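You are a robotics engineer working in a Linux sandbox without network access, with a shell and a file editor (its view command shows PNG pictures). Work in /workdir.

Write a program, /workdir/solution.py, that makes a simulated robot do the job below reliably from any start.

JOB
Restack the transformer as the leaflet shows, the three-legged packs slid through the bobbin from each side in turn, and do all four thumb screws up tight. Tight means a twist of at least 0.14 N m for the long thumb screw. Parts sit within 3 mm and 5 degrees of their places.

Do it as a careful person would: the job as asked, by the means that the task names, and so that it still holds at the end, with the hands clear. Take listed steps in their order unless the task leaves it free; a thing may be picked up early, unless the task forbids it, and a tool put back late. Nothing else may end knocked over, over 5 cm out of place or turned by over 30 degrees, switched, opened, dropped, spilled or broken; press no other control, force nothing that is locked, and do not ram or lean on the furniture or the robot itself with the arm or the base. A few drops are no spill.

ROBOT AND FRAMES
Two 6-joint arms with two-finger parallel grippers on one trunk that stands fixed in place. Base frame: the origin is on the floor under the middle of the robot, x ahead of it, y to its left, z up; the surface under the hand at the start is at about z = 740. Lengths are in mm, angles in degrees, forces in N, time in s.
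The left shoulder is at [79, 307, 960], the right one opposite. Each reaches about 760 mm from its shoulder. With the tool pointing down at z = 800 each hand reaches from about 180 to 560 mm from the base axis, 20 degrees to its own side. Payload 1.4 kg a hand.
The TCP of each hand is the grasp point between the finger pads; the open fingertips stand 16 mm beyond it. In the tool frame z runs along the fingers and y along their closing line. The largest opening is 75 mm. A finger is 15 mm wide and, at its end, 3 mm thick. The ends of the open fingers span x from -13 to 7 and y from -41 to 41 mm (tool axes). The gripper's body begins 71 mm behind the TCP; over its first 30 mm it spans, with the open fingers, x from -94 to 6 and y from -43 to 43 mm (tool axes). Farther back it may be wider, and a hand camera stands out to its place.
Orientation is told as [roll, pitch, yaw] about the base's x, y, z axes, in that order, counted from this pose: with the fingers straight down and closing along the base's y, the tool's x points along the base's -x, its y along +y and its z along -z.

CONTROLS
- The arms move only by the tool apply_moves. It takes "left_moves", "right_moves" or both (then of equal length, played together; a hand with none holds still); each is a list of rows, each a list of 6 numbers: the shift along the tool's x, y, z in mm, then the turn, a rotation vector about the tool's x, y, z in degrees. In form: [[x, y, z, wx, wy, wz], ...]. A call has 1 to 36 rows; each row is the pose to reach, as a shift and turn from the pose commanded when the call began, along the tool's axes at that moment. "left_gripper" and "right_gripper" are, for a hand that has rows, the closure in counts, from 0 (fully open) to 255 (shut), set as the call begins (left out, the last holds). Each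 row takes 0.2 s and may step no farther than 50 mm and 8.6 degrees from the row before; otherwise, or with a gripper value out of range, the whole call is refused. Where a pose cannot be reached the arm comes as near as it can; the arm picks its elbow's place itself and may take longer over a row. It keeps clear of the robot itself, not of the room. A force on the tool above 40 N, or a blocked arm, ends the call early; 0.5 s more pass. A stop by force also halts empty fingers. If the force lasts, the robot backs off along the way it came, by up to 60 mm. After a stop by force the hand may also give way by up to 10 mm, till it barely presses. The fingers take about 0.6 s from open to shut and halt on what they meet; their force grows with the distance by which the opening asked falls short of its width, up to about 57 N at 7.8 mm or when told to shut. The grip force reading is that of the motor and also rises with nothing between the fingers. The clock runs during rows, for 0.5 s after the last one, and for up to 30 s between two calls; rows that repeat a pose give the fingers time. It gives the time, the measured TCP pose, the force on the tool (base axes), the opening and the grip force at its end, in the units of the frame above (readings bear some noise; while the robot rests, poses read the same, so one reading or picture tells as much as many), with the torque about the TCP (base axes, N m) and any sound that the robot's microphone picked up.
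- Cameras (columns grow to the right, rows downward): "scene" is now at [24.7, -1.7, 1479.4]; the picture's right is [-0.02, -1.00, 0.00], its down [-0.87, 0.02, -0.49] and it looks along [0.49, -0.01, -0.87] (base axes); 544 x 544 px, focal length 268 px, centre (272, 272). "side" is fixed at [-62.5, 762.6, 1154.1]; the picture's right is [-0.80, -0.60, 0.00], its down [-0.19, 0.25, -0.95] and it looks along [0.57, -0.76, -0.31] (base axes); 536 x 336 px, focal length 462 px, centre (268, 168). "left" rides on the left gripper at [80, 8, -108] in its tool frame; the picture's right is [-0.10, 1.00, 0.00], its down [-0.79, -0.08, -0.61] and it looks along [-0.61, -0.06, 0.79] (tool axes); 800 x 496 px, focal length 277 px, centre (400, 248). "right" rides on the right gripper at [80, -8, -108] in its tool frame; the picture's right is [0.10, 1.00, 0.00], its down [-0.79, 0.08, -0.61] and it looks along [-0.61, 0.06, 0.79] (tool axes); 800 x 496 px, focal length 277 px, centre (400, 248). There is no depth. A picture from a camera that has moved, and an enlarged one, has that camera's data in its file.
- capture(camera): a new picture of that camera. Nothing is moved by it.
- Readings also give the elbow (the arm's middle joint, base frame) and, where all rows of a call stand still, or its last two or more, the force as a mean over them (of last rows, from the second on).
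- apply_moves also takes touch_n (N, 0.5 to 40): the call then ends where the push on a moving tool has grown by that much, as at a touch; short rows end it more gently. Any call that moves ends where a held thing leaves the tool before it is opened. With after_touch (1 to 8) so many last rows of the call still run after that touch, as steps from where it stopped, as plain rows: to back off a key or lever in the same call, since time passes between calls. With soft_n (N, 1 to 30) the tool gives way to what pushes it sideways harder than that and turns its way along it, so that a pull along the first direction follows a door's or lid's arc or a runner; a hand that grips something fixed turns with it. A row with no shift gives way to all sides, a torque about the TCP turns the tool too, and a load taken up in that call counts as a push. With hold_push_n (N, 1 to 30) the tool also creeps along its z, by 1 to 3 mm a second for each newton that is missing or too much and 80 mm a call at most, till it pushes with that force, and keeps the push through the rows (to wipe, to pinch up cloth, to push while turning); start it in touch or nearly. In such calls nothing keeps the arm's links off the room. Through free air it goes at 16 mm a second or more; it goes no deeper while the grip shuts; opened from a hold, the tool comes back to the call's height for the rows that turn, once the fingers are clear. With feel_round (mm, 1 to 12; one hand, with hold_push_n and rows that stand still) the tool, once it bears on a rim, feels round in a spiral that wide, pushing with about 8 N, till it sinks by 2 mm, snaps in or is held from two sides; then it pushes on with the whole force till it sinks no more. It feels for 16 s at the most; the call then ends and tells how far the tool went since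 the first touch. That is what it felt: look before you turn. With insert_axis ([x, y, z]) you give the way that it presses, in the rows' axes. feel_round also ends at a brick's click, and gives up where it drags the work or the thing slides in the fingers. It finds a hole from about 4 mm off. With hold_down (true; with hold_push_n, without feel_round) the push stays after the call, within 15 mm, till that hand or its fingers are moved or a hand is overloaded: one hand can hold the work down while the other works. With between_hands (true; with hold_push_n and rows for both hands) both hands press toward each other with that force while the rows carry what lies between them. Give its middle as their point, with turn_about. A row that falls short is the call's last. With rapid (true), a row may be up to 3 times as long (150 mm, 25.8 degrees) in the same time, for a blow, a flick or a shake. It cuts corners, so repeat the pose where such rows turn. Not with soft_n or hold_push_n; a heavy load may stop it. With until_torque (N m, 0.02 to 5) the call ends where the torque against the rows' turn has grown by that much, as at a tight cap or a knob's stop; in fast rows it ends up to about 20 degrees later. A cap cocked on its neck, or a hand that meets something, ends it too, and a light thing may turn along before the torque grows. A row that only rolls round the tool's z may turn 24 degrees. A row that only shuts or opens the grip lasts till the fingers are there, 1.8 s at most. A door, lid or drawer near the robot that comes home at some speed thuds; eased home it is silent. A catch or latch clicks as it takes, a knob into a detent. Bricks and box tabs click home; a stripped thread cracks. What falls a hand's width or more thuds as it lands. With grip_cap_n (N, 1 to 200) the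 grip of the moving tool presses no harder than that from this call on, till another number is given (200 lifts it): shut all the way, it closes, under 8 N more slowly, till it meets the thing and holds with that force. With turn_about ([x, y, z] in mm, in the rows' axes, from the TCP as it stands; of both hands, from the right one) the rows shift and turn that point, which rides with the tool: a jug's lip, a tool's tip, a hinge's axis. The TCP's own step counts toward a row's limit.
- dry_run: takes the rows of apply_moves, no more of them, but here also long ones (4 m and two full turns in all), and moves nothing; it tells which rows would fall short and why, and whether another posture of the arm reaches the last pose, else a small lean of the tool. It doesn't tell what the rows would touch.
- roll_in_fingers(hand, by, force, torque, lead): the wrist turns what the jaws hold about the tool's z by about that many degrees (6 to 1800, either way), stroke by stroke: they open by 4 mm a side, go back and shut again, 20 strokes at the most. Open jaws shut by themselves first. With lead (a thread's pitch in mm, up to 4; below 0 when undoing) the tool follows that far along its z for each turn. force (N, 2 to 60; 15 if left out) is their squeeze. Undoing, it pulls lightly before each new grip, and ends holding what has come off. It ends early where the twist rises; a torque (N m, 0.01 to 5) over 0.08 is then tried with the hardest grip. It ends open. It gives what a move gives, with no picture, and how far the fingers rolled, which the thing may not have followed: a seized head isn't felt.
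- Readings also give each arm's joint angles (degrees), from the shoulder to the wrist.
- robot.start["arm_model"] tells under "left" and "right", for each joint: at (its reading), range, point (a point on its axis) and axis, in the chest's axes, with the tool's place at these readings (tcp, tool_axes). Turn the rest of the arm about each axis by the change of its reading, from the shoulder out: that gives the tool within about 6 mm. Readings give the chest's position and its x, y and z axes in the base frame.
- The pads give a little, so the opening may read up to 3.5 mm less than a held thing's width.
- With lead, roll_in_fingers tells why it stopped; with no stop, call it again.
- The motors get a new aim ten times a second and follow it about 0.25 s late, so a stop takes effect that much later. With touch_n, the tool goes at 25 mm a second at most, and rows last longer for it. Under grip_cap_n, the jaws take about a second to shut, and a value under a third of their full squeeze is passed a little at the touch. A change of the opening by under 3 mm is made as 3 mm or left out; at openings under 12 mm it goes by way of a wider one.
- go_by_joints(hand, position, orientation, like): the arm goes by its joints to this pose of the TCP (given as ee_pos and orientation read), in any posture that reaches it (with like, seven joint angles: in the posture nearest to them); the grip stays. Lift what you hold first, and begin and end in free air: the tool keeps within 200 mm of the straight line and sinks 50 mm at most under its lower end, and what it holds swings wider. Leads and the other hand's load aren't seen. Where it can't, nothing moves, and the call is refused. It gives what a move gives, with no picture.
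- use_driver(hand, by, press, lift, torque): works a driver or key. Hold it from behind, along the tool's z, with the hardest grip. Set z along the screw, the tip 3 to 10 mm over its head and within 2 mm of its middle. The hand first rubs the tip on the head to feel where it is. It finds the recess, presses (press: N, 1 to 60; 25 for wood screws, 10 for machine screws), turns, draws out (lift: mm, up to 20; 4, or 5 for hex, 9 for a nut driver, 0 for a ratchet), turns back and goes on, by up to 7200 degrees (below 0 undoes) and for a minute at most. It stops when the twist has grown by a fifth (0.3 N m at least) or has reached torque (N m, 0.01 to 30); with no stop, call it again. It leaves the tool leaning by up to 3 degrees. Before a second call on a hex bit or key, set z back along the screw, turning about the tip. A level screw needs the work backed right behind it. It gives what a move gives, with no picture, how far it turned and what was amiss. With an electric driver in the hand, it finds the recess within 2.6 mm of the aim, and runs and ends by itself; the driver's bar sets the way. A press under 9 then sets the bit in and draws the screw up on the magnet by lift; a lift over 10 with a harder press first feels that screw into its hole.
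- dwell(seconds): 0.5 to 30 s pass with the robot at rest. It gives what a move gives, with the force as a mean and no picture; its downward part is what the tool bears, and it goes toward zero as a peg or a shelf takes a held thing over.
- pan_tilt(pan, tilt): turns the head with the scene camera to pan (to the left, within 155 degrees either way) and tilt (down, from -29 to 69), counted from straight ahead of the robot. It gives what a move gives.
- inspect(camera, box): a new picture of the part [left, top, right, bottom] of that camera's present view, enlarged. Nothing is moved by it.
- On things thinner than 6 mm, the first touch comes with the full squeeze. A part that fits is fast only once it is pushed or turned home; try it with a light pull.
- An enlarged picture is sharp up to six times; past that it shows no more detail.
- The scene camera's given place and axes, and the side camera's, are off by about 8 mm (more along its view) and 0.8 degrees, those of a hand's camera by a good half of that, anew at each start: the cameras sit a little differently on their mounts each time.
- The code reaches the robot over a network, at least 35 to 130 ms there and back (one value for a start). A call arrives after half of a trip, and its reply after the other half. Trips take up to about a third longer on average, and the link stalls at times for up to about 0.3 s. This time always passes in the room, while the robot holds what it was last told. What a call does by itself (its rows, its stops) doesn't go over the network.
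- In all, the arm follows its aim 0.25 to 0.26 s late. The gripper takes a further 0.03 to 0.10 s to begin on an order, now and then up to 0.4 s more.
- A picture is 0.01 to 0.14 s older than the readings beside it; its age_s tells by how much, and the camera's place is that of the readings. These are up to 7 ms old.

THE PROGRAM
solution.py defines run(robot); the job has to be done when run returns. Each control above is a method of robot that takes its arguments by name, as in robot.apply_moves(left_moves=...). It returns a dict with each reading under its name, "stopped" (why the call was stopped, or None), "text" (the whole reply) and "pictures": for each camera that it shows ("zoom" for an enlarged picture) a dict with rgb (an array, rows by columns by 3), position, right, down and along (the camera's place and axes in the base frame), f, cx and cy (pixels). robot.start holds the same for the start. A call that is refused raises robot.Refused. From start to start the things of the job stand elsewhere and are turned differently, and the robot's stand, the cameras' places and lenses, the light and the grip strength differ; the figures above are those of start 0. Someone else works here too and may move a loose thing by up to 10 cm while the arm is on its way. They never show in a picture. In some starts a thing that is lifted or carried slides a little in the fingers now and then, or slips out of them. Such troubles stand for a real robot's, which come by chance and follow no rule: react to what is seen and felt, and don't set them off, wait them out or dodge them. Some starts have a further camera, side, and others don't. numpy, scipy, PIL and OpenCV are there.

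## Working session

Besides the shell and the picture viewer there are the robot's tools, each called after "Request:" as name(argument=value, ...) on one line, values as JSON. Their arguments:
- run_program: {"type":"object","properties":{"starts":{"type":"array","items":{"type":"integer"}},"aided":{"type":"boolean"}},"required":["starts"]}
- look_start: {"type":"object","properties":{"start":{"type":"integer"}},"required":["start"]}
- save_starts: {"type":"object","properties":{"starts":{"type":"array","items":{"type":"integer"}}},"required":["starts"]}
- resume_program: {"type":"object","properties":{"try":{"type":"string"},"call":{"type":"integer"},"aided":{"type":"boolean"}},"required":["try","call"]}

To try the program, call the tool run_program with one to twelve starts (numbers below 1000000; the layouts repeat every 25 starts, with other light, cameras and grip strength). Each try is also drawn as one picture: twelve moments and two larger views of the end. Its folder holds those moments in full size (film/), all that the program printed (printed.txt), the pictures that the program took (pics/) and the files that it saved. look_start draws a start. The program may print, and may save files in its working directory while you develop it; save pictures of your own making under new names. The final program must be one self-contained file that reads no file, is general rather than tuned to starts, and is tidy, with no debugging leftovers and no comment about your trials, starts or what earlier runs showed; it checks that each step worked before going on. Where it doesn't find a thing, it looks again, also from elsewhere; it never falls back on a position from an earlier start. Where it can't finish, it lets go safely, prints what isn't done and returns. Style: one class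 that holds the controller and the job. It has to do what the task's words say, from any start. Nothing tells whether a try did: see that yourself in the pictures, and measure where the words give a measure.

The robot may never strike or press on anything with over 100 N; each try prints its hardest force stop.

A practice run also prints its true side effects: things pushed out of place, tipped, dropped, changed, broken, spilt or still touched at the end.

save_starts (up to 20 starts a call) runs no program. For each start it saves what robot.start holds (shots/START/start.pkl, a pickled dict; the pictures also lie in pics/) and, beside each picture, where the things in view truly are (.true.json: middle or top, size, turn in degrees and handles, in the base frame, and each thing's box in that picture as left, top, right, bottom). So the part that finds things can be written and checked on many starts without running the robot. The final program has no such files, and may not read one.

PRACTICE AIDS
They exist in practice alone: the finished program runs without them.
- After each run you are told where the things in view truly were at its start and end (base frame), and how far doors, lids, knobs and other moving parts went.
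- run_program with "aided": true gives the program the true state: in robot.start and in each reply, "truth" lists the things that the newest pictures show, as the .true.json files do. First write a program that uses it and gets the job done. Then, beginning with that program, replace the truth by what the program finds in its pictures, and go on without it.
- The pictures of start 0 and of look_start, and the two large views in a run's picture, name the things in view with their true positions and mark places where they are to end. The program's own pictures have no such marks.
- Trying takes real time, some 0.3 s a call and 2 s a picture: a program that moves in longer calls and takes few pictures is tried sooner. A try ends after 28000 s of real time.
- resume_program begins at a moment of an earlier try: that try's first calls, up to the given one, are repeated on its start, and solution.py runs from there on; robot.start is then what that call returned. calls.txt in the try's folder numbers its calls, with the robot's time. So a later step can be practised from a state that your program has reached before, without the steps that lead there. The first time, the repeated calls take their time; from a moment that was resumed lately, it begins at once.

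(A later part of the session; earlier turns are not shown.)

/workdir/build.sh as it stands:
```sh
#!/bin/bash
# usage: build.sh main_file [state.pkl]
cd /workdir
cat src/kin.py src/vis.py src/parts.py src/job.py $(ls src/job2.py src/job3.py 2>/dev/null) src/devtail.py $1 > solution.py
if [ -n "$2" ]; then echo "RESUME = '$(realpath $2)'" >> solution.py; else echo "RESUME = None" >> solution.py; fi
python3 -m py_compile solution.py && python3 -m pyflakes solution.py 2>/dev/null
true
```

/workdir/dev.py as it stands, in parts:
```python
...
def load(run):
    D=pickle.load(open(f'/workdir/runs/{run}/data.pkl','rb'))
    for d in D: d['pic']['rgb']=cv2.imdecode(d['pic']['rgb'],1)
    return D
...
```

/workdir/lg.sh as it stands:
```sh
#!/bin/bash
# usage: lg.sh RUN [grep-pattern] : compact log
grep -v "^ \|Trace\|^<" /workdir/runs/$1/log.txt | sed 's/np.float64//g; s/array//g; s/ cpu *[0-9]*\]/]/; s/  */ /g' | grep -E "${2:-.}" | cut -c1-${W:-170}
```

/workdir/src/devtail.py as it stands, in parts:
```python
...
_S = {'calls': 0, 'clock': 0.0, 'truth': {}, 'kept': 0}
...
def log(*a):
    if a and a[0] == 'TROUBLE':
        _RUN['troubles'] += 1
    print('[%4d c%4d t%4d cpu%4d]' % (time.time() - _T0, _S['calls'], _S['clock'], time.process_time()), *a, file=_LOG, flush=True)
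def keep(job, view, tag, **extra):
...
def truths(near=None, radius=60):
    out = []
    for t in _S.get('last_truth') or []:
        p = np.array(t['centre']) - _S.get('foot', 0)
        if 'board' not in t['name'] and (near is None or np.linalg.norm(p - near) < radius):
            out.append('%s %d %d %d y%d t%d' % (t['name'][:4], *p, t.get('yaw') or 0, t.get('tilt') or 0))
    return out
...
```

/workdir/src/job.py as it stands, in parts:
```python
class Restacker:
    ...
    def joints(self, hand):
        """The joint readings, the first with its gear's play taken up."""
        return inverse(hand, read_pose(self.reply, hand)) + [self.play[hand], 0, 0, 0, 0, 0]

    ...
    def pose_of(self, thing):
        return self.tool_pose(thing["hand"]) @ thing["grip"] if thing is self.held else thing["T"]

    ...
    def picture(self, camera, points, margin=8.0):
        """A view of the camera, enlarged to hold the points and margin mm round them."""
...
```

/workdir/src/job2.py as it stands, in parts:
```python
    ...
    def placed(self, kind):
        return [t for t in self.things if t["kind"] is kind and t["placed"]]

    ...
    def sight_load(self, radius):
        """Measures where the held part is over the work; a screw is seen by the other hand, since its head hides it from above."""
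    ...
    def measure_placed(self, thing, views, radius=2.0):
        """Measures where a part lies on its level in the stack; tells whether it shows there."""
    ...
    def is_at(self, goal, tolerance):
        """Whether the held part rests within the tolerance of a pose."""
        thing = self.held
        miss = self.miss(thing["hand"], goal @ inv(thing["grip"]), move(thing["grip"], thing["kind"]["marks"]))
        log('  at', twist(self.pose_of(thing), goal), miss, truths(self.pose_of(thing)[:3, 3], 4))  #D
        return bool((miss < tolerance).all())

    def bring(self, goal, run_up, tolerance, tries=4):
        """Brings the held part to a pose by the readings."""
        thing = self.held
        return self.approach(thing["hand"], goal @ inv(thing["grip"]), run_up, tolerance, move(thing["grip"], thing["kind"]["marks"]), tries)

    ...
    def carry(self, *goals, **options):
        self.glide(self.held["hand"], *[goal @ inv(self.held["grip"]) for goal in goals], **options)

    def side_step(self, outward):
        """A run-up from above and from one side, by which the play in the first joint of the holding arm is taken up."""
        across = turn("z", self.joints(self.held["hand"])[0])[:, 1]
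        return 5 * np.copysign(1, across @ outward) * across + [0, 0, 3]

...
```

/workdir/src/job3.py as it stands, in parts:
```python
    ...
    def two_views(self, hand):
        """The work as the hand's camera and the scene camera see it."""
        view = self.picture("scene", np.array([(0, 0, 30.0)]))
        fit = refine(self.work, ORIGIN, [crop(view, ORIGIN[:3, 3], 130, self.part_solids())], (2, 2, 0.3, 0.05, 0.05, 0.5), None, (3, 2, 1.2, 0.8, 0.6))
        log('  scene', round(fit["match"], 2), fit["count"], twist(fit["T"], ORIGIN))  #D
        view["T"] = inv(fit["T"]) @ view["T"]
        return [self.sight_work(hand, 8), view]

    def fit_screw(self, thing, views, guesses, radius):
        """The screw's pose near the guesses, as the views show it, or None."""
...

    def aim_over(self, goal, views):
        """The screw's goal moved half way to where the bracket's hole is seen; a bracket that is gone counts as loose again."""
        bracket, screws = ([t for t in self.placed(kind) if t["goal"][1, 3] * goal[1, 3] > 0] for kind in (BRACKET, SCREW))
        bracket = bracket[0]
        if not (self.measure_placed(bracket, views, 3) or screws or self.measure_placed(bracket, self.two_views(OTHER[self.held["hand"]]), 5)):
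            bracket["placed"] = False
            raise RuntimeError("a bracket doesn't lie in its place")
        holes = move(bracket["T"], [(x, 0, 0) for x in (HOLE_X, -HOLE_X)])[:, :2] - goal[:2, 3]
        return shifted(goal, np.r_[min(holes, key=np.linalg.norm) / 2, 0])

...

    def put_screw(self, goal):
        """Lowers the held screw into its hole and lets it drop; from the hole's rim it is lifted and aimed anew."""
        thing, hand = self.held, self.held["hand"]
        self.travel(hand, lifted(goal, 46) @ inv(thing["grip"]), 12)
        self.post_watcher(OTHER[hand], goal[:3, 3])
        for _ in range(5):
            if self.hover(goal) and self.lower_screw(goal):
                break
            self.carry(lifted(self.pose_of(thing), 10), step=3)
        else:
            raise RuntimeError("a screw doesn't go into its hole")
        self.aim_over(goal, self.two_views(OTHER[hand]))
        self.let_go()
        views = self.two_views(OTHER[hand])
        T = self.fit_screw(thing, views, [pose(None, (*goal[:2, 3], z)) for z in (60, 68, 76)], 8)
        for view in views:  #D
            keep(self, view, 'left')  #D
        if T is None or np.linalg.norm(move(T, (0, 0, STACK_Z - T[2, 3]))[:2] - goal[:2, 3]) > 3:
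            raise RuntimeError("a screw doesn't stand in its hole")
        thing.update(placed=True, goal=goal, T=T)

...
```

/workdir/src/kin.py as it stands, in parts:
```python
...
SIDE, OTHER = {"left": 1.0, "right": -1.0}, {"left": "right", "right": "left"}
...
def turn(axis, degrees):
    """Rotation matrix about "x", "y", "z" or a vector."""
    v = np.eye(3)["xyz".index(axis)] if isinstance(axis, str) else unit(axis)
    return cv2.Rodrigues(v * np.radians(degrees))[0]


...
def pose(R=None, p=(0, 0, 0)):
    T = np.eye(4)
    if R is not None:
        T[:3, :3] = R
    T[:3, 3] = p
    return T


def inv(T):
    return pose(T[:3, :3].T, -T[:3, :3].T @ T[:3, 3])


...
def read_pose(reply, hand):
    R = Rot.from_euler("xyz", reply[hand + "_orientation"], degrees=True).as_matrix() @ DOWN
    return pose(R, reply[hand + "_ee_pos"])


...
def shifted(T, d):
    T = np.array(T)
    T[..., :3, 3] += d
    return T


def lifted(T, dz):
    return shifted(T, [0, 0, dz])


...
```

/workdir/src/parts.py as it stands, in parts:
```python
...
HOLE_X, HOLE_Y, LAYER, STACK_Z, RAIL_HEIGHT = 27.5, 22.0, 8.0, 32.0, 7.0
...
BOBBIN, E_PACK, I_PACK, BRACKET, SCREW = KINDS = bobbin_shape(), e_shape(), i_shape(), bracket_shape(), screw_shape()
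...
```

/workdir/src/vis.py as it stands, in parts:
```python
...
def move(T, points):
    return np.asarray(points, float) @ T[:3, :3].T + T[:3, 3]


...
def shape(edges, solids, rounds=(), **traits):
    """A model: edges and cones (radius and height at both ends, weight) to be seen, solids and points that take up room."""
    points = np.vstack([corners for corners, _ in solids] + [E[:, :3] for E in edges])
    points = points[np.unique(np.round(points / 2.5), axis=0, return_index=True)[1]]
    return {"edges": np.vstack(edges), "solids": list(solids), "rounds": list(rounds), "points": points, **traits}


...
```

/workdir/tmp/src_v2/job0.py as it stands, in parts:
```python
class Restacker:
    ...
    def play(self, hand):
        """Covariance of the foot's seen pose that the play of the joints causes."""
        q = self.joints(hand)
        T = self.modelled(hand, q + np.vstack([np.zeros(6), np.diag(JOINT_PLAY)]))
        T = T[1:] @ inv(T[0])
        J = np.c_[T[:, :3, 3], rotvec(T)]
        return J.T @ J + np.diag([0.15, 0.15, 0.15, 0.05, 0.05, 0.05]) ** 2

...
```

View /workdir/runs/022_start0/film.png

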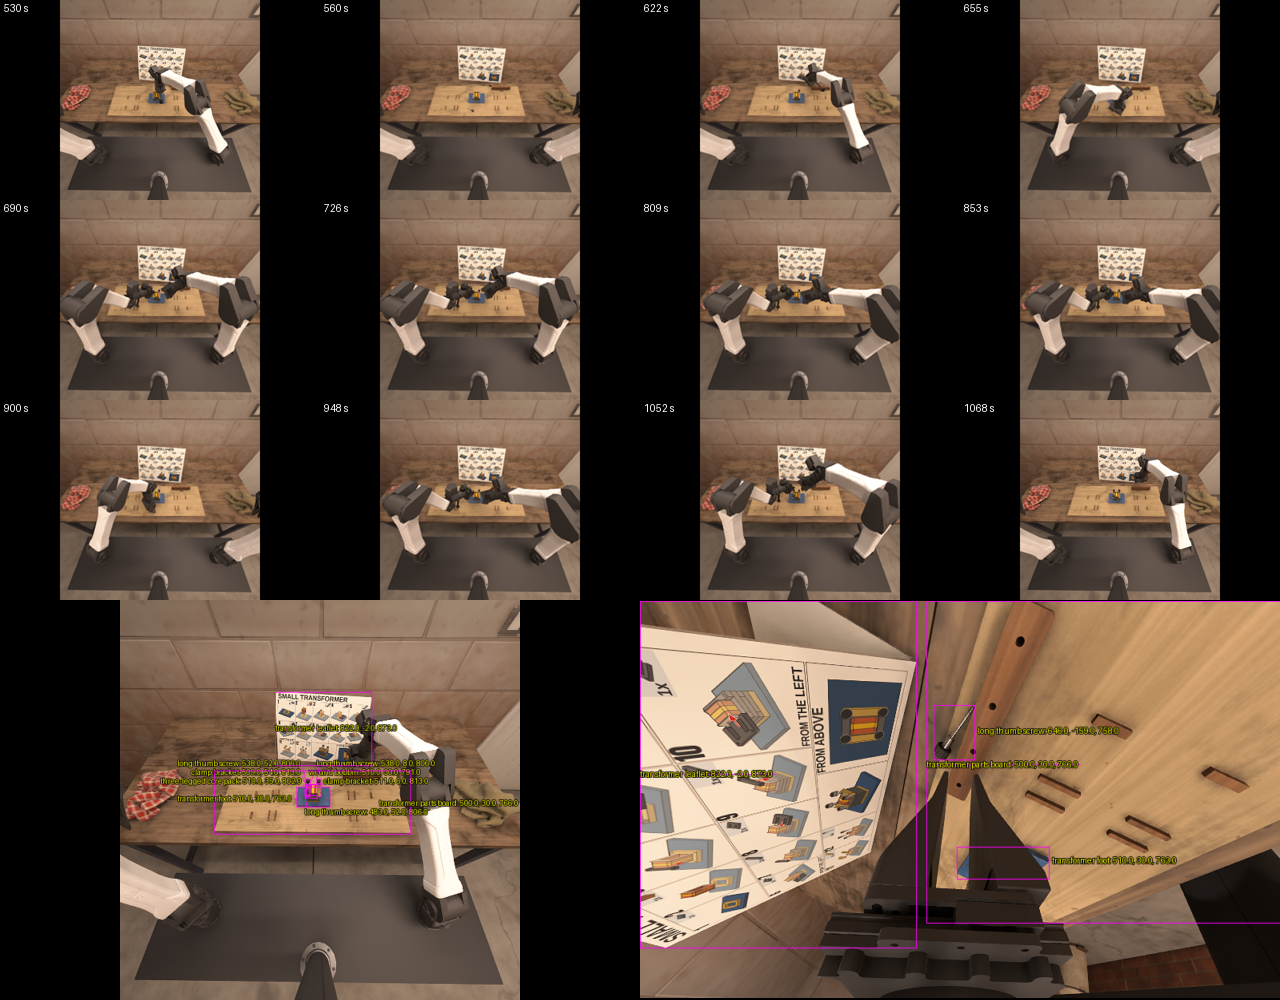

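```bash
cd /workdir && W=150 ./lg.sh 022_start0 "STEP|ASIDE|TROUBLE|CHECK| at \[|placed|found|SOUND|STOP|post|gripped|screw 0" | awk '!s[$0]++' | awk -F'[ \\]]+' '{c=$4; if ($2=="c") c=$3; print}' | grep -E "c (48[6-9]|49[0-8]|68[4-9]|69[0-9]|7[0-9][0-9]|8[0-9][0-9]) " | cut -c1-150 | sed 's/^\[ *[0-9]* c/[c/; s/ t [0-9]*\]/]/' | head -90
```

```text
[c 486] screw 0.59 227 [-26.5 21.26 47.09] [-0.08 -0.38] centre [-26.72 21.31 80.09] ['long -27 21 81 y89 t1']
[c 486] placed bracket 0.5 194 [-0.8 -0.45 -0.22]
[c 486] at [ 0.99 -0.33 8.59 -0.08 -0.38 0.14] [1.4 0.41 8.59] []
[c 490] screw 0.54 224 [-27.32 22.15 38.67] [-0.14 -0.51] centre [-27.61 22.23 71.66] ['long -28 22 72 y89 t0']
[c 490] placed bracket 0.48 193 [-0.81 -0.45 -0.15]
[c 490] at [ 0.05 0.64 0.16 -0.14 -0.51 0.09] [0.59 0.54 0.17] []
[c 491] at [ 0.68 -0.12 0.73 -0.03 -0.1 0.06] [0.78 0.16 0.73] []
[c 492] at [ 0.15 -0.34 1.78 -0.12 -0.15 -0.07] [0.3 0.47 1.78] []
[c 493] at [ 4.13 -2.63 9.36 -0.81 -1.89 -0.37] [6.1 3.48 9.4 ] []
[c 496] screw 0.57 219 [-19.62 18.86 45.12] [ 0.2 -1.33] centre [-20.39 18.74 78.11] ['long -21 19 78 y89 t1']
[c 496] placed bracket 0.32 185 [-0.51 -0.24 1.37]
[c 498] placed bracket 0.41 169 [ 4.65 -0.8 -0.26]
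[c 498] at [ 4.16 -2.86 6.6 0.2 -1.33 -0.43] [5.55 2.72 6.62] []
[c 684] screw 0.62 224 [-32.5 20.93 58.27] [1.03 1.55] centre [-31.61 20.34 91.25] ['long -32 20 91 y60 t2']
[c 684] placed bracket 0.41 189 [ 8.36 -0.8 0.33]
[c 684] at [-7.56 -1.52 19.74 1.04 1.55 0.41] [ 9.18 0.76 19.77] []
[c 687] screw 0.59 219 [-24.84 22.8 44.07] [0.14 0.62] centre [-24.48 22.72 77.07] ['long -24 23 77 y60 t1']
[c 687] placed bracket 0.42 194 [ 8.29 -0.66 0.46]
[c 687] at [-0.84 1.24 5.57 0.14 0.62 -0.13] [1.49 1.39 5.57] []
[c 691] screw 0.57 215 [-23.43 21.89 38.12] [0.25 0.4 ] centre [-23.2 21.75 71.12] ['long -23 22 71 y60 t0']
[c 691] placed bracket 0.4 192 [ 8.23 -0.64 0.35]
[c 691] at [ 0.37 0.19 -0.38 0.25 0.4 -0.06] [0.08 0.45 0.38] []
[c 692] at [ 0.3 0.01 0.91 0.02 -0.02 -0. ] [0.32 0.03 0.91] []
[c 693] at [ 0.99 -1.1 3.3 -0.38 -0.71 -0.24] [1.73 1.5 3.3 ] []
[c 696] screw 0.56 217 [-19.5 19.49 44.31] [ 0.2 -0.72] centre [-19.92 19.37 77.31] ['long -20 20 77 y59 t1']
[c 696] placed bracket 0.43 186 [ 7.18 -0.68 0.04]
[c 696] at [ 3.65 -2.22 5.81 0.2 -0.72 -0.5 ] [4.41 2.07 5.81] []
[c 699] screw 0.6 218 [-23.27 21.15 39.28] [-0.22 -0.22] centre [-23.4 21.27 72.28] ['long -23 22 72 y60 t0']
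[c 699] placed bracket 0.41 195 [ 7.17 -0.66 -0.07]
[c 699] at [ 0.41 -0.16 0.78 -0.22 -0.22 0.16] [0.64 0.39 0.78] []
[c 700] at [0.31 0.81 0.09 0.04 0.1 0.01] [0.23 0.85 0.09] []
[c 701] at [ 1.09 0.02 1.99 -0.05 -0.33 0.27] [1.44 0.03 1.99] []
[c 702] at [ 3.02 -2.36 9.28 -0.8 -2.19 -0.3 ] [5.3 3.2 9.33] []
[c 705] screw 0.49 223 [-18.93 17.23 44.67] [-1.02 -3.25] centre [-20.8 17.81 77.61] ['long -21 18 77 y59 t3']
[c 705] placed bracket 0.43 183 [ 6.5 -0.74 0.72]
[c 705] at [ 1.92 -3.02 6.06 -1.01 -3.26 -0.36] [5.32 4.08 6.17] []
[c 709] screw 0.6 219 [-23.03 20.85 49.37] [-0.11 -0.13] centre [-23.1 20.92 82.37] ['long -23 21 82 y59 t0']
[c 709] placed bracket 0.42 198 [ 6.58 -0.85 0.6 ]
[c 709] at [ 1.04 -0.31 10.87 -0.11 -0.13 0.07] [ 1.18 0.43 10.87] []
[c 713] screw 0.58 217 [-23.58 21.91 38.47] [-0.05 0.1 ] centre [-23.53 21.94 71.47] ['long -23 22 71 y59 t0']
[c 713] placed bracket 0.42 197 [ 6.48 -0.85 0.41]
[c 713] at [ 0.77 0.64 -0.03 -0.05 0.1 0.08] [0.7 0.6 0.03] []
[c 714] at [ 0. 0.36 0.31 0.02 -0.01 0.11] [0.01 0.38 0.31] []
[c 715] at [-0.23 -0.34 2.74 -0.18 -0.48 -0.17] [0.28 0.53 2.74] []
[c 718] screw 0.59 219 [-22.39 20.86 44.04] [-0.39 -0.9 ] centre [-22.9 21.08 77.03] ['long -23 21 77 y59 t1']
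[c 718] placed bracket 0.44 213 [ 4.8 -0.41 -0.44]
[c 718] at [ 1.78 -0.49 5.53 -0.39 -0.9 -0.16] [2.71 0.89 5.54] []
[c 721] screw 0.57 214 [-24.32 21.85 41.13] [ 0.09 -0.46] centre [-24.58 21.8 74.13] ['long -25 22 74 y59 t0']
[c 721] placed bracket 0.41 206 [ 4.8 -0.39 -0.46]
[c 721] at [ 0.3 -0.01 2.63 0.09 -0.46 0.15] [0.78 0.09 2.63] []
[c 724] screw 0.59 217 [-25.15 22.18 37.05] [-0.14 0.19] centre [-25.04 22.26 70.05] ['long -25 22 70 y59 t1']
[c 724] placed bracket 0.42 207 [ 4.8 -0.39 -0.55]
[c 724] at [ 0.14 0.54 -1.45 -0.14 0.19 0.12] [0.05 0.44 1.45] []
[c 725] at [-0.13 -0.36 0.66 -0.07 -0.2 -0.16] [0.07 0.43 0.66] []
[c 726] at [ 1.61 -0.7 4.35 -0.38 -0.95 -0.03] [2.61 1.1 4.36] []
[c 729] screw 0.57 218 [-20.44 21.04 44.06] [-0.68 -1.01] centre [-21.02 21.43 77.06] ['long -21 22 77 y60 t1']
[c 729] placed bracket 0.43 209 [ 4.31 -0.6 -0. ]
[c 729] at [ 3.85 0.2 5.55 -0.68 -1.01 0.38] [4.91 0.51 5.56] []
[c 735] screw 0.57 220 [-23.77 21.04 42.56] [-0.06 -0.71] centre [-24.17 21.07 75.56] ['long -24 21 75 y59 t1']
[c 735] placed bracket 0.42 203 [ 4.34 -0.53 -0.02]
[c 735] at [ 0.82 -0.49 4.06 -0.06 -0.71 0.04] [1.56 0.55 4.06] []
[c 738] screw 0.58 218 [-25.25 21.56 38.52] [-0.21 0.19] centre [-25.14 21.68 71.52] ['long -25 22 71 y59 t0']
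[c 738] placed bracket 0.41 207 [ 4.33 -0.51 0.07]
[c 738] at [ 0.28 0.2 0.02 -0.21 0.19 -0. ] [0.14 0.04 0.02] []
[c 739] at [-0.77 -0.14 -2.18 0.17 0.38 -0.17] [1.16 0.04 2.18] []
[c 740] at [-0.76 1.32 -4.2 0.21 0.6 0.13] [1.38 1.54 4.2 ] []
[c 742] placed bracket 0.35 209 [ 1.38 -0.85 -0.15]
[c 744] placed bracket 0.36 211 [ 1.42 -0.59 -0.51]
[c 748] screw 0.61 149 [-26.77 20.81 -1.39] [-1.1 -0.67] centre [-27.15 21.45 31.6 ] ['long -27 22 32 y119 t0']
[c 748] CHECKPOINT n5
[c 748] ASIDE thumb screw right 6.3 [ 82.68 -226.29 -12.84 -58.3 70.77 63.1 ] [ 7. 52. 78. 27. 69. -69.] [ 46. 40. 102. 9. 81. -10.]
[c 752] look thumb screw 0.51 139 [-1.05 2.09 -1.59 2.53 -0.5 1.12]
[c 754] look thumb screw 0.45 136 [ 1.27 -1.08 -0.44 0.84 -0.21 1.16]
[c 756] gripped 7.0 57.2
[c 765 t1006] STEP thumb screw left 1.1 [-126.64 29.71 -12.4 -33.4 80.89 61.37] [-28. 43. 96. 42. 95. -89.] [-21. 39. 122. -55. 113. 5.]
[c 769 t1015] look thumb screw 0.76 138 [ 2.79 -2.13 1.26 0.19 -0.03 -0.93]
[c 771 t1018] look thumb screw 0.71 138 [-1.43 -0.55 0.31 0.31 -0.18 -0.1 ]
[c 774 t1023] gripped 16.4 57.1
[c 777 t1031] post right [ -16. -188. 277.] [ 30. 20. 86. 44. 72. -85.]
[c 780 t1036] screw 0.6 213 [24.45 21.94 55.82] [2.27 3.36] centre [26.38 20.63 88.73] ['long 26 20 90 y150 t4']
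[c 780 t1036] placed bracket 0.47 222 [-0.69 -0.36 -1.46]
[c 780 t1036] at [ 0.81 -1.76 17.17 2.29 3.35 0.4 ] [ 2.7 0.62 17.32] []
[c 784 t1040] screw 0.6 218 [27.42 21.81 46.41] [ 0.04 -0.31] centre [27.24 21.78 79.41] ['long 27 21 81 y150 t0']
[c 784 t1040] placed bracket 0.48 223 [-0.65 -0.33 -1.4 ]
[c 784 t1040] at [-0.08 0.41 7.91 0.04 -0.31 0.22] [0.24 0.46 7.91] []
[c 787 t1043] screw 0.61 216 [27.82 21.8 38.43] [ 0.08 -0.1 ] centre [27.76 21.75 71.43] ['long 27 21 72 y150 t0']
[c 787 t1043] placed bracket 0.47 224 [-0.69 -0.36 -1.5 ]
[c 787 t1043] at [ 0.56 0.4 -0.07 0.08 -0.1 0.25] [0.67 0.49 0.07] []
[c 788 t1045] at [-0.74 0.12 -1.22 0.15 0.51 -0.04] [1.27 0.28 1.22] []
[c 789 t1046] at [ 0.22 -0.24 -0.01 0. 0.13 -0.03] [0.12 0.23 0.01] []
```

```bash
cd /workdir && sed -n '486,496p' runs/022_start0/calls.txt | cut -c1-220; cat > exp/d5.py <<'EOF'
def main(job):
    job.reply = job.robot.dwell(seconds=0.5)
    for h in SIDE:
        job.command[h], job.play[h] = read_pose(job.reply, h), 0.0
    log(job.reply['text'])
    thing = dict(kind=SCREW, T=pose(None, (-27.5, 22, 91.5)), placed=False)
    job.things.append(thing)
    views = job.two_views('right')
    job.fit_screw(thing, views, [thing['T']], 6)
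    log(truths([0, 0, 40], 60))
    job.measure_placed(job.placed(BRACKET)[0], views, 3)
    job.measure_placed(job.placed(BRACKET)[1], views, 3)
    for c in ('right', 'left', 'scene'):
        v = job.picture(c, np.array([(-27.5, 22, 34.0)]))
        keep(job, v, c)
        cv2.imwrite('z_%s.png' % c, v['rgb'][:, :, ::-1])
    log([t for t in _S['last_truth'] if 'long' in t['name'] or 'three' in t['name']])
BUDGET, TROUBLES = 1000, 2
EOF
./build.sh exp/d5.py runs/021_start0/state_0445_step11.pkl
```

```text
486 677.9 s inspect
487 680.4 s apply_moves
488 682.0 s apply_moves
489 682.0 s inspect
490 682.1 s inspect
491 684.1 s apply_moves
492 685.4 s apply_moves
493 687.2 s apply_moves
494 688.6 s apply_moves
495 688.6 s inspect
496 688.7 s inspect
```

Request:
resume_program(try="022_start0", call=492, aided=true)

```text
start 0: the program ran to its end; ended at 688 s after 6 calls; force stops 0; side effects: tf screw0 is still touched; picture: runs/023_start0/film.png
truly, at the start (base frame, mm): wound bobbin middle [403.0, 68.0, 779.0], turned -15.0 degrees; straight core pack middle [415.0, 285.0, 763.0], turned -90.0 degrees; three-legged core pack middle [415.0, -135.0, 763.0], turned -90.0 degrees; straight core pack middle [415.0, -225.0, 763.0], turned -90.0 degrees; three-legged core pack middle [415.0, 195.0, 763.0], turned 90.0 degrees; straight core pack middle [520.0, 285.0, 763.0], turned -90.0 degrees; three-legged core pack middle [520.0, -135.0, 763.0], turned -90.0 degrees; straight core pack middle [520.0, -225.0, 763.0], turned -90.0 degrees; three-legged core pack middle [520.0, 195.0, 763.0], turned 90.0 degrees; clamp bracket middle [506.0, -349.0, 759.0], turned -158.0 degrees; clamp bracket middle [526.0, 440.0, 754.0], turned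 172.0 degrees; long thumb screw middle [669.0, -81.0, 753.0], turned 0.0 degrees; long thumb screw middle [645.0, -159.0, 758.0], turned -40.0 degrees; long thumb screw middle [659.0, -13.0, 754.0], turned -26.0 degrees; long thumb screw middle [588.0, -223.0, 758.0], turned -163.0 degrees; transformer parts board middle [500.0, 30.0, 766.0], turned -90.0 degrees
truly, at the end (base frame, mm): wound bobbin middle [510.0, 30.0, 791.0], turned 90.0 degrees; straight core pack middle [510.0, 52.0, 778.0], turned -90.0 degrees; three-legged core pack middle [510.0, 25.0, 778.0], turned -90.0 degrees; straight core pack middle [510.0, 8.0, 786.0], turned -90.0 degrees; three-legged core pack middle [510.0, 35.0, 786.0], turned 90.0 degrees; straight core pack middle [511.0, 52.0, 794.0], turned -90.0 degrees; three-legged core pack middle [510.0, 25.0, 794.0], turned -90.0 degrees; straight core pack middle [510.0, 8.0, 802.0], turned -90.0 degrees; three-legged core pack middle [509.0, 36.0, 802.0], turned 89.0 degrees; clamp bracket middle [511.0, 6.0, 813.0], turned -90.0 degrees; clamp bracket middle [509.0, 54.0, 813.0], turned 90.0 degrees; long thumb screw middle [482.0, 52.0, 838.0], turned 89.0 degrees; long thumb screw middle [538.0, 8.0, 806.0], turned 128.0 degrees; long thumb screw middle [588.0, -223.0, 758.0], turned -163.0 degrees; transformer foot middle [510.0, 30.0, 763.0], turned -90.0 degrees; transformer parts board middle [500.0, 30.0, 766.0], turned -90.0 degrees
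```

```bash
cd /workdir && W=260 ./lg.sh 023_start0 | tail -22; python3 -c "
import cv2,numpy as np
a=[cv2.imread('runs/023_start0/z_%s.png'%c) for c in ('right','left','scene')]
print([x.shape for x in a])
a=[cv2.resize(x,(int(x.shape[1]*440/x.shape[0]),440)) for x in a[:2]]
cv2.imwrite('tmp/a.png',np.hstack(a))"
```

```text
left_grip_force: 57.7
left_joint angles: [24.4, 24.6, 0.0, 132.4, -44.2, 71.7, -5.8]
left_elbow: [177.9, 246.0, 1200.1]
right_ee_pos: [459.4, -34.1, 919.3]
right_orientation: [-38.0, -25.1, 147.9]
right_wrist_force: [0.0, 0.5, 0.7]
right_mean force: [-0.29, -0.05, 0.32]
right_torque: [-0.05, 0.03, -0.03]
right_opening: 26.5
right_grip_force: 0.0
right_joint angles: [25.5, 23.5, 0.0, 98.5, 32.5, 52.3, -104.8]
right_elbow: [172.9, -246.0, 1202.1]
chest position: [-0.1, -0.0, 960.0]
chest axes: [[1.0, 0.0, 0.0], [0.0, 1.0, 0.0], [0.0, 0.0, 1.0]]
head pan, tilt: [0.1, 57.9]
[ 117 c 447 t 686] scene 0.56 239 [-0.08 -0.49 0. -0. 0.01 -0.22]
[ 119 c 448 t 686] work right 0.62 173 [-0.12 0.56 0.78 0.74 -0.25 -0.04]
[ 119 c 448 t 686] screw 0.63 131 [-27.85 22.63 30.42] [ 0.93 -0.21] centre [-27.97 22.1 63.41] ['long -28 22 64 y89 t0']
[ 119 c 448 t 686] ['woun 0 0 17 y90 t0', 'stra 0 22 4 y-90 t0', 'thre 0 -5 4 y-90 t0', 'stra 0 -22 12 y-90 t0', 'thre 0 5 12 y90 t0', 'stra 1 22 20 y-90 t0', 'thre 0 -5 20 y-90 t0', 'stra 0 -22 28 y-90 t0', 'thre -1 6 28 y89 t0', 'clam 1 -24 39 y-90 t0', 'cla
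[ 119 c 448 t 686] placed bracket 0.47 341 [ 1.14 0.57 -0.17]
[ 119 c 448 t 686] placed bracket 0.45 214 [-0.72 0.42 -0.04]
[ 124 c 451 t 686] [{'name': 'three-legged core pack', 'centre': [510.0, 25.0, 778.0], 'size': [44.0, 66.0, 8.0], 'yaw': -90.0, 'tilt': 0, 'foot_top_z': [774.0, 782.0]}, {'name': 'three-legged core pack', 'centre': [510.0, 35.0, 786.0], 'size': [44.0, 66.0, 8.
[(496, 800, 3), (496, 800, 3), (544, 544, 3)]
```

View /workdir/tmp/a.png

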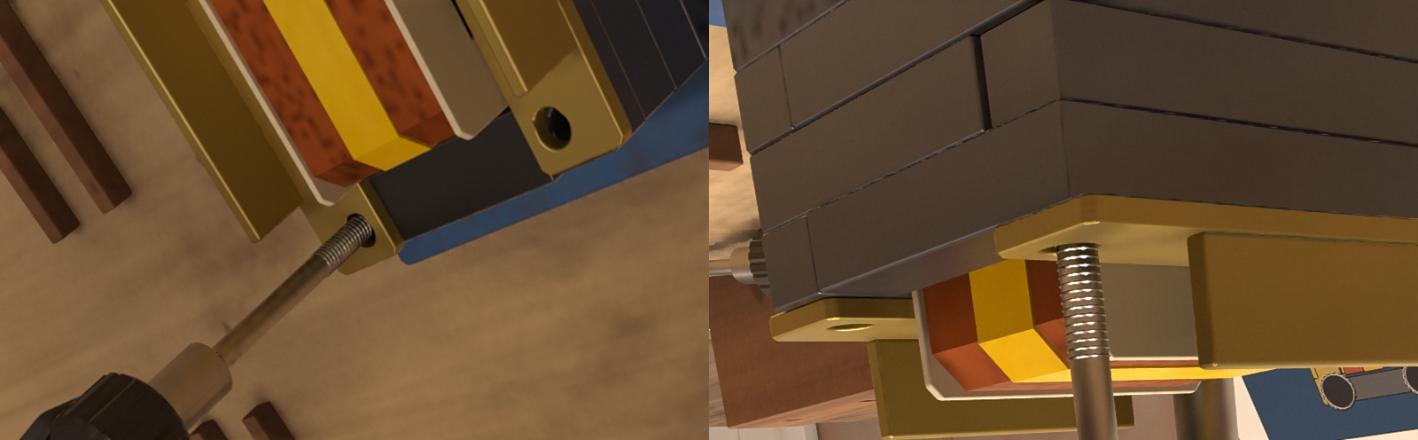

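```bash
cd /workdir && python3 - <<'EOF'
p='src/job3.py'; s=open(p).read()
a=s.index('    def aim_over(self'); b=s.index('    def put_screw(self')
s=s[:a]+'''    def bracket_hole(self, goal, views):
        """How far from the screw's goal the bracket's hole is seen; a bracket that is gone counts as loose again."""
        (bracket,), screws = ([t for t in self.placed(kind) if t["goal"][1, 3] * goal[1, 3] > 0] for kind in (BRACKET, SCREW))
        if not (self.measure_placed(bracket, views, 3) or screws or self.measure_placed(bracket, self.two_views(OTHER[self.held["hand"]]), 6)):
            bracket["placed"] = False
            raise RuntimeError("a bracket doesn't lie in its place")
        holes = move(bracket["T"], [(x, 0, 0) for x in (HOLE_X, -HOLE_X)]) - goal[:3, 3]
        return min(holes * [1, 1, 0], key=np.linalg.norm)

    def toward_arm(self, inward, across=0.0):
        """A level shift toward the holding arm's shoulder, and across that."""
        return turn("z", self.joints(self.held["hand"])[0]) @ [-inward, across, 0]

    def hover(self, goal):
        """Brings the held screw to rest just over the bracket's hole, a little short of it, since the arm slides outward where it presses."""
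        tolerance = (0.8, 0.8, 1.8)
        for _ in range(7):
            hole = self.bracket_hole(goal, self.sight_load(8))
            aim = shifted(goal, hole * max(0.5, 1 - 1 / (np.linalg.norm(hole) + 0.1)) + self.toward_arm(0.7) + [0, 0, 22.5])
            self.retreat = lifted(aim, 8) @ inv(self.held["grip"])
            if self.is_at(aim, tolerance):
                return True
            near = self.is_at(aim, (5, 5, 14))
            self.bring(aim if near else lifted(aim, 8), self.side_step((goal[0, 3], 0, 0)), tolerance if near else 2.5)
        return False

    def lower_screw(self, goal):
        """Lowers the screw in short moves, swaying where it sticks; tells whether it got deep enough to drop by itself."""
        def height():
            return self.pose_of(self.held)[2, 3] - goal[2, 3]

        start, sways = self.pose_of(self.held), [(0.7, 0), (2.2, 0), (1.5, 1.4), (1.5, -1.4), (0, 0)]
        self.carry(lifted(start, 16.3 - height()), step=1.5)
        self.is_at(lifted(start, 16.3 - start[2, 3] + goal[2, 3]), 1)  #D
        while sways and height() > 4:
            before = height()
            self.carry(shifted(goal, self.toward_arm(*sways[0]) + [0, 0, before - 3.8]), step=1.3)
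            log('  lower', sways[0], round(before, 1), round(height(), 1), move(self.pose_of(self.held), (0, 0, -60)))  #D
            if height() > before - 1.6:
                if height() < 9:
                    break
                sways.pop(0)
                self.sight_load(3)
        return height() < 10

'''+s[b:]
s=s.replace("        self.aim_over(goal, self.two_views(OTHER[hand]))\n","        self.bracket_hole(goal, self.two_views(OTHER[hand]))\n")
s=s.replace("            self.carry(lifted(self.pose_of(thing), 10), step=3)\n","            self.carry(lifted(self.pose_of(thing), goal[2, 3] + 25 - self.pose_of(thing)[2, 3]), step=3)\n")
open(p,'w').write(s)
EOF
ls runs/022_start0/*.pkl; W=150 ./lg.sh 022_start0 "STEP|ASIDE|TROUBLE|CHECK| at \[|found|SOUND|STOP|post|gripped|options|look" | tail -22; sed -i 's/^BUDGET, TROUBLES = .*/BUDGET, TROUBLES = 3000, 2/' exp/m3.py
```

```text
runs/022_start0/state_0748_n5.pkl
runs/022_start0/state_0797_n6.pkl
runs/022_start0/views.pkl
[1267 c 756 t 993] gripped 7.0 57.2
[1297 c 765 t1006] options [(1.1)]
[1297 c 765 t1006] STEP thumb screw left 1.1 [-126.64 29.71 -12.4 -33.4 80.89 61.37] [-28. 43. 96. 42. 95. -89.] [-21. 39. 122. -55. 113. 5.]
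[1309 c 769 t1015] look thumb screw 0.76 138 [ 2.79 -2.13 1.26 0.19 -0.03 -0.93]
[1314 c 771 t1018] look thumb screw 0.71 138 [-1.43 -0.55 0.31 0.31 -0.18 -0.1 ]
[1321 c 774 t1023] gripped 16.4 57.1
[1338 c 777 t1031] post right [ -16. -188. 277.] [ 30. 20. 86. 44. 72. -85.]
[1347 c 780 t1036] at [ 0.81 -1.76 17.17 2.29 3.35 0.4 ] [ 2.7 0.62 17.32] []
[1347 c 780 t1036] at [ 0.81 -1.76 17.17 2.29 3.35 0.4 ] [ 2.7 0.62 17.32] []
[1356 c 784 t1040] at [-0.08 0.41 7.91 0.04 -0.31 0.22] [0.24 0.46 7.91] []
[1356 c 784 t1040] at [-0.08 0.41 7.91 0.04 -0.31 0.22] [0.24 0.46 7.91] []
[1363 c 787 t1043] at [ 0.56 0.4 -0.07 0.08 -0.1 0.25] [0.67 0.49 0.07] []
[1365 c 788 t1045] at [-0.74 0.12 -1.22 0.15 0.51 -0.04] [1.27 0.28 1.22] []
[1371 c 789 t1046] at [ 0.22 -0.24 -0.01 0. 0.13 -0.03] [0.12 0.23 0.01] []
[1378 c 790 t1048] at [-0.15 -0.02 0.13 -0.01 0.1 -0.13] [0.25 0.03 0.13] []
[1388 c 791 t1049] at [-0.18 0.06 1.44 0.05 0.06 -0.02] [0.24 0.11 1.44] []
[1401 c 797 t1052] CHECKPOINT n6
[1427 c 809 t1068] found thumb screw 0.6 [ 142.27 -162.51 -14.38 -53.7 68.01 62.38]
[1427 c 809 t1068] options []
[1430 c 809 t1068] options []
[1444 c 809 t1068] options []
[1444 c 809 t1068] TROUBLE no hand can take a thumb screw ['woun 0 0 17 y90 t0', 'stra 0 22 4 y-90 t0', 'thre 0 -5 4 y-90 t0', 'stra 0 -22 12 y-90 t0'
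```

```bash
cd /workdir && cat tl.py; ls shots; python3 - <<'EOF'
import json,glob,numpy as np
for s in range(12):
    f=glob.glob(f'/workdir/shots/{s}/pics/*scene*.true.json')
    if not f: continue
    d=json.load(open(f[0])); d=d if isinstance(d,list) else d.get('things',d)
    b=[t for t in d if 'board' in t['name']][0]; c=np.array(b.get('centre',b.get('middle')))+[10,0,0]; c[2]=774
    print(s,c[:2],' | '.join('%s %d %d %d'%(t['name'][:4],*(np.array(t.get('centre',t.get('middle')))-c)) for t in d if t['name'][:4] in('long','clam','woun')))
EOF
```

```text
import json,glob,sys,numpy as np
for n in sys.argv[1:]:
    T={}
    for f in glob.glob(f'/workdir/shots/{n}/pics/*.true.json'):
        for t in json.load(open(f))['things']: T[(t['name'],tuple(t['centre']))]=t
    E=[t['centre'] for t in T.values() if 'core pack' in t['name']]
    F=np.array([min(e[0] for e in E)+95,(min(e[1] for e in E)+max(e[1] for e in E))/2,774])
    print(n,F[:2],len(E),'|',' '.join('%s(%d,%d,%d;t%s)'%(t['name'].split()[-1][:3],*(np.array(t['centre'])-F),t['tilt']) for t in sorted(T.values(),key=lambda t:t['name']) if any(w in t['name'] for w in ('screw','bracket','bobbin'))))
0
1
10
11
2
3
4
5
6
7
8
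9
0 [510.  30.] woun -107 38 5 | clam -4 -379 -15 | clam 16 410 -20 | long 159 -111 -21 | long 135 -189 -16 | long 149 -43 -20 | long 78 -253 -16Traceback (most recent call last):
  File "<stdin>", line 6, in <module>
IndexError: list index out of range
```

```bash
cd /workdir && python3 tl.py 0 1 2 3 4 5 6 7 8 9 10 11
```

```text
0 [510.  30.] 8 | bra(-4,-379,-15;t0) bra(16,410,-20;t13) scr(159,-111,-21;t69) scr(135,-189,-16;t83) scr(149,-43,-20;t72) scr(78,-253,-16;t83) bob(-107,38,5;t0)
1 [410. -70.] 8 | bra(-158,-325,-15;t0) bra(25,364,-15;t0) scr(19,-220,-16;t83) scr(185,11,-28;t83) scr(-98,-313,-16;t83) scr(86,-274,-16;t83) bob(-149,76,5;t0)
2 [510.  30.] 8 | bra(17,-409,-27;t0) bra(-72,316,-15;t0) scr(68,-290,-16;t83) scr(-34,-298,-16;t83) scr(-165,-306,-20;t74) scr(19,-281,-16;t83) bob(-90,85,5;t0)
3 [510.  30.] 8 | bra(-12,-364,-15;t0) bra(-94,353,-15;t0) scr(145,-295,-20;t99) scr(46,-294,-16;t83) scr(116,56,-16;t83) scr(0,-222,-16;t83) bob(-105,19,5;t0)
4 [410.  30.] 8 | bra(-56,-409,-19;t14) bra(-118,373,-15;t0) scr(-32,-292,-16;t83) scr(-144,-316,-16;t83) scr(164,10,-28;t83) scr(-78,-287,-16;t83) bob(-100,-10,5;t0)
5 [410. 130.] 8 | bra(-112,-375,-15;t0) bra(-40,424,-27;t0) scr(121,113,-16;t82) scr(83,-326,-16;t83) scr(144,-180,-20;t99) scr(145,-328,-20;t99) bob(33,108,5;t0)
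6 [410.  80.] 8 | bra(68,-363,-15;t0) bra(37,394,-16;t29) scr(156,-79,-21;t69) scr(78,-166,-16;t83) scr(-188,-107,-28;t83) scr(-117,-217,-16;t83) bob(-92,71,5;t0)
7 [510.  80.] 8 | bra(54,-402,-18;t16) bra(38,384,-15;t0) scr(156,-103,-22;t96) scr(102,10,-16;t83) scr(-54,-287,-16;t83) scr(-148,-309,-16;t83) bob(35,104,5;t0)
8 [410.  30.] 8 | bra(45,-410,-27;t90) bra(-22,363,-15;t0) scr(133,-4,-11;t118) scr(146,-298,-20;t99) scr(84,-200,-16;t83) bob(82,127,5;t0)
9 [410. 130.] 8 | bra(98,-386,-15;t0) bra(-62,366,-15;t0) scr(-21,-328,-16;t83) scr(-136,-225,-16;t83) bob(-102,3,5;t0)
10 [410. -70.] 8 | bra(0,-357,-15;t0) bra(-100,419,-27;t90) scr(154,75,-21;t70) scr(117,-314,-16;t83) scr(89,-217,-13;t76) scr(80,-192,-16;t83) bob(97,20,5;t0)
11 [460. -20.] 8 | bra(105,-362,-15;t0) bra(21,389,-15;t0) scr(-163,-306,-20;t100) scr(74,-214,-16;t82) scr(163,-130,-28;t83) scr(-21,-308,-16;t83) bob(101,-22,5;t0)
```

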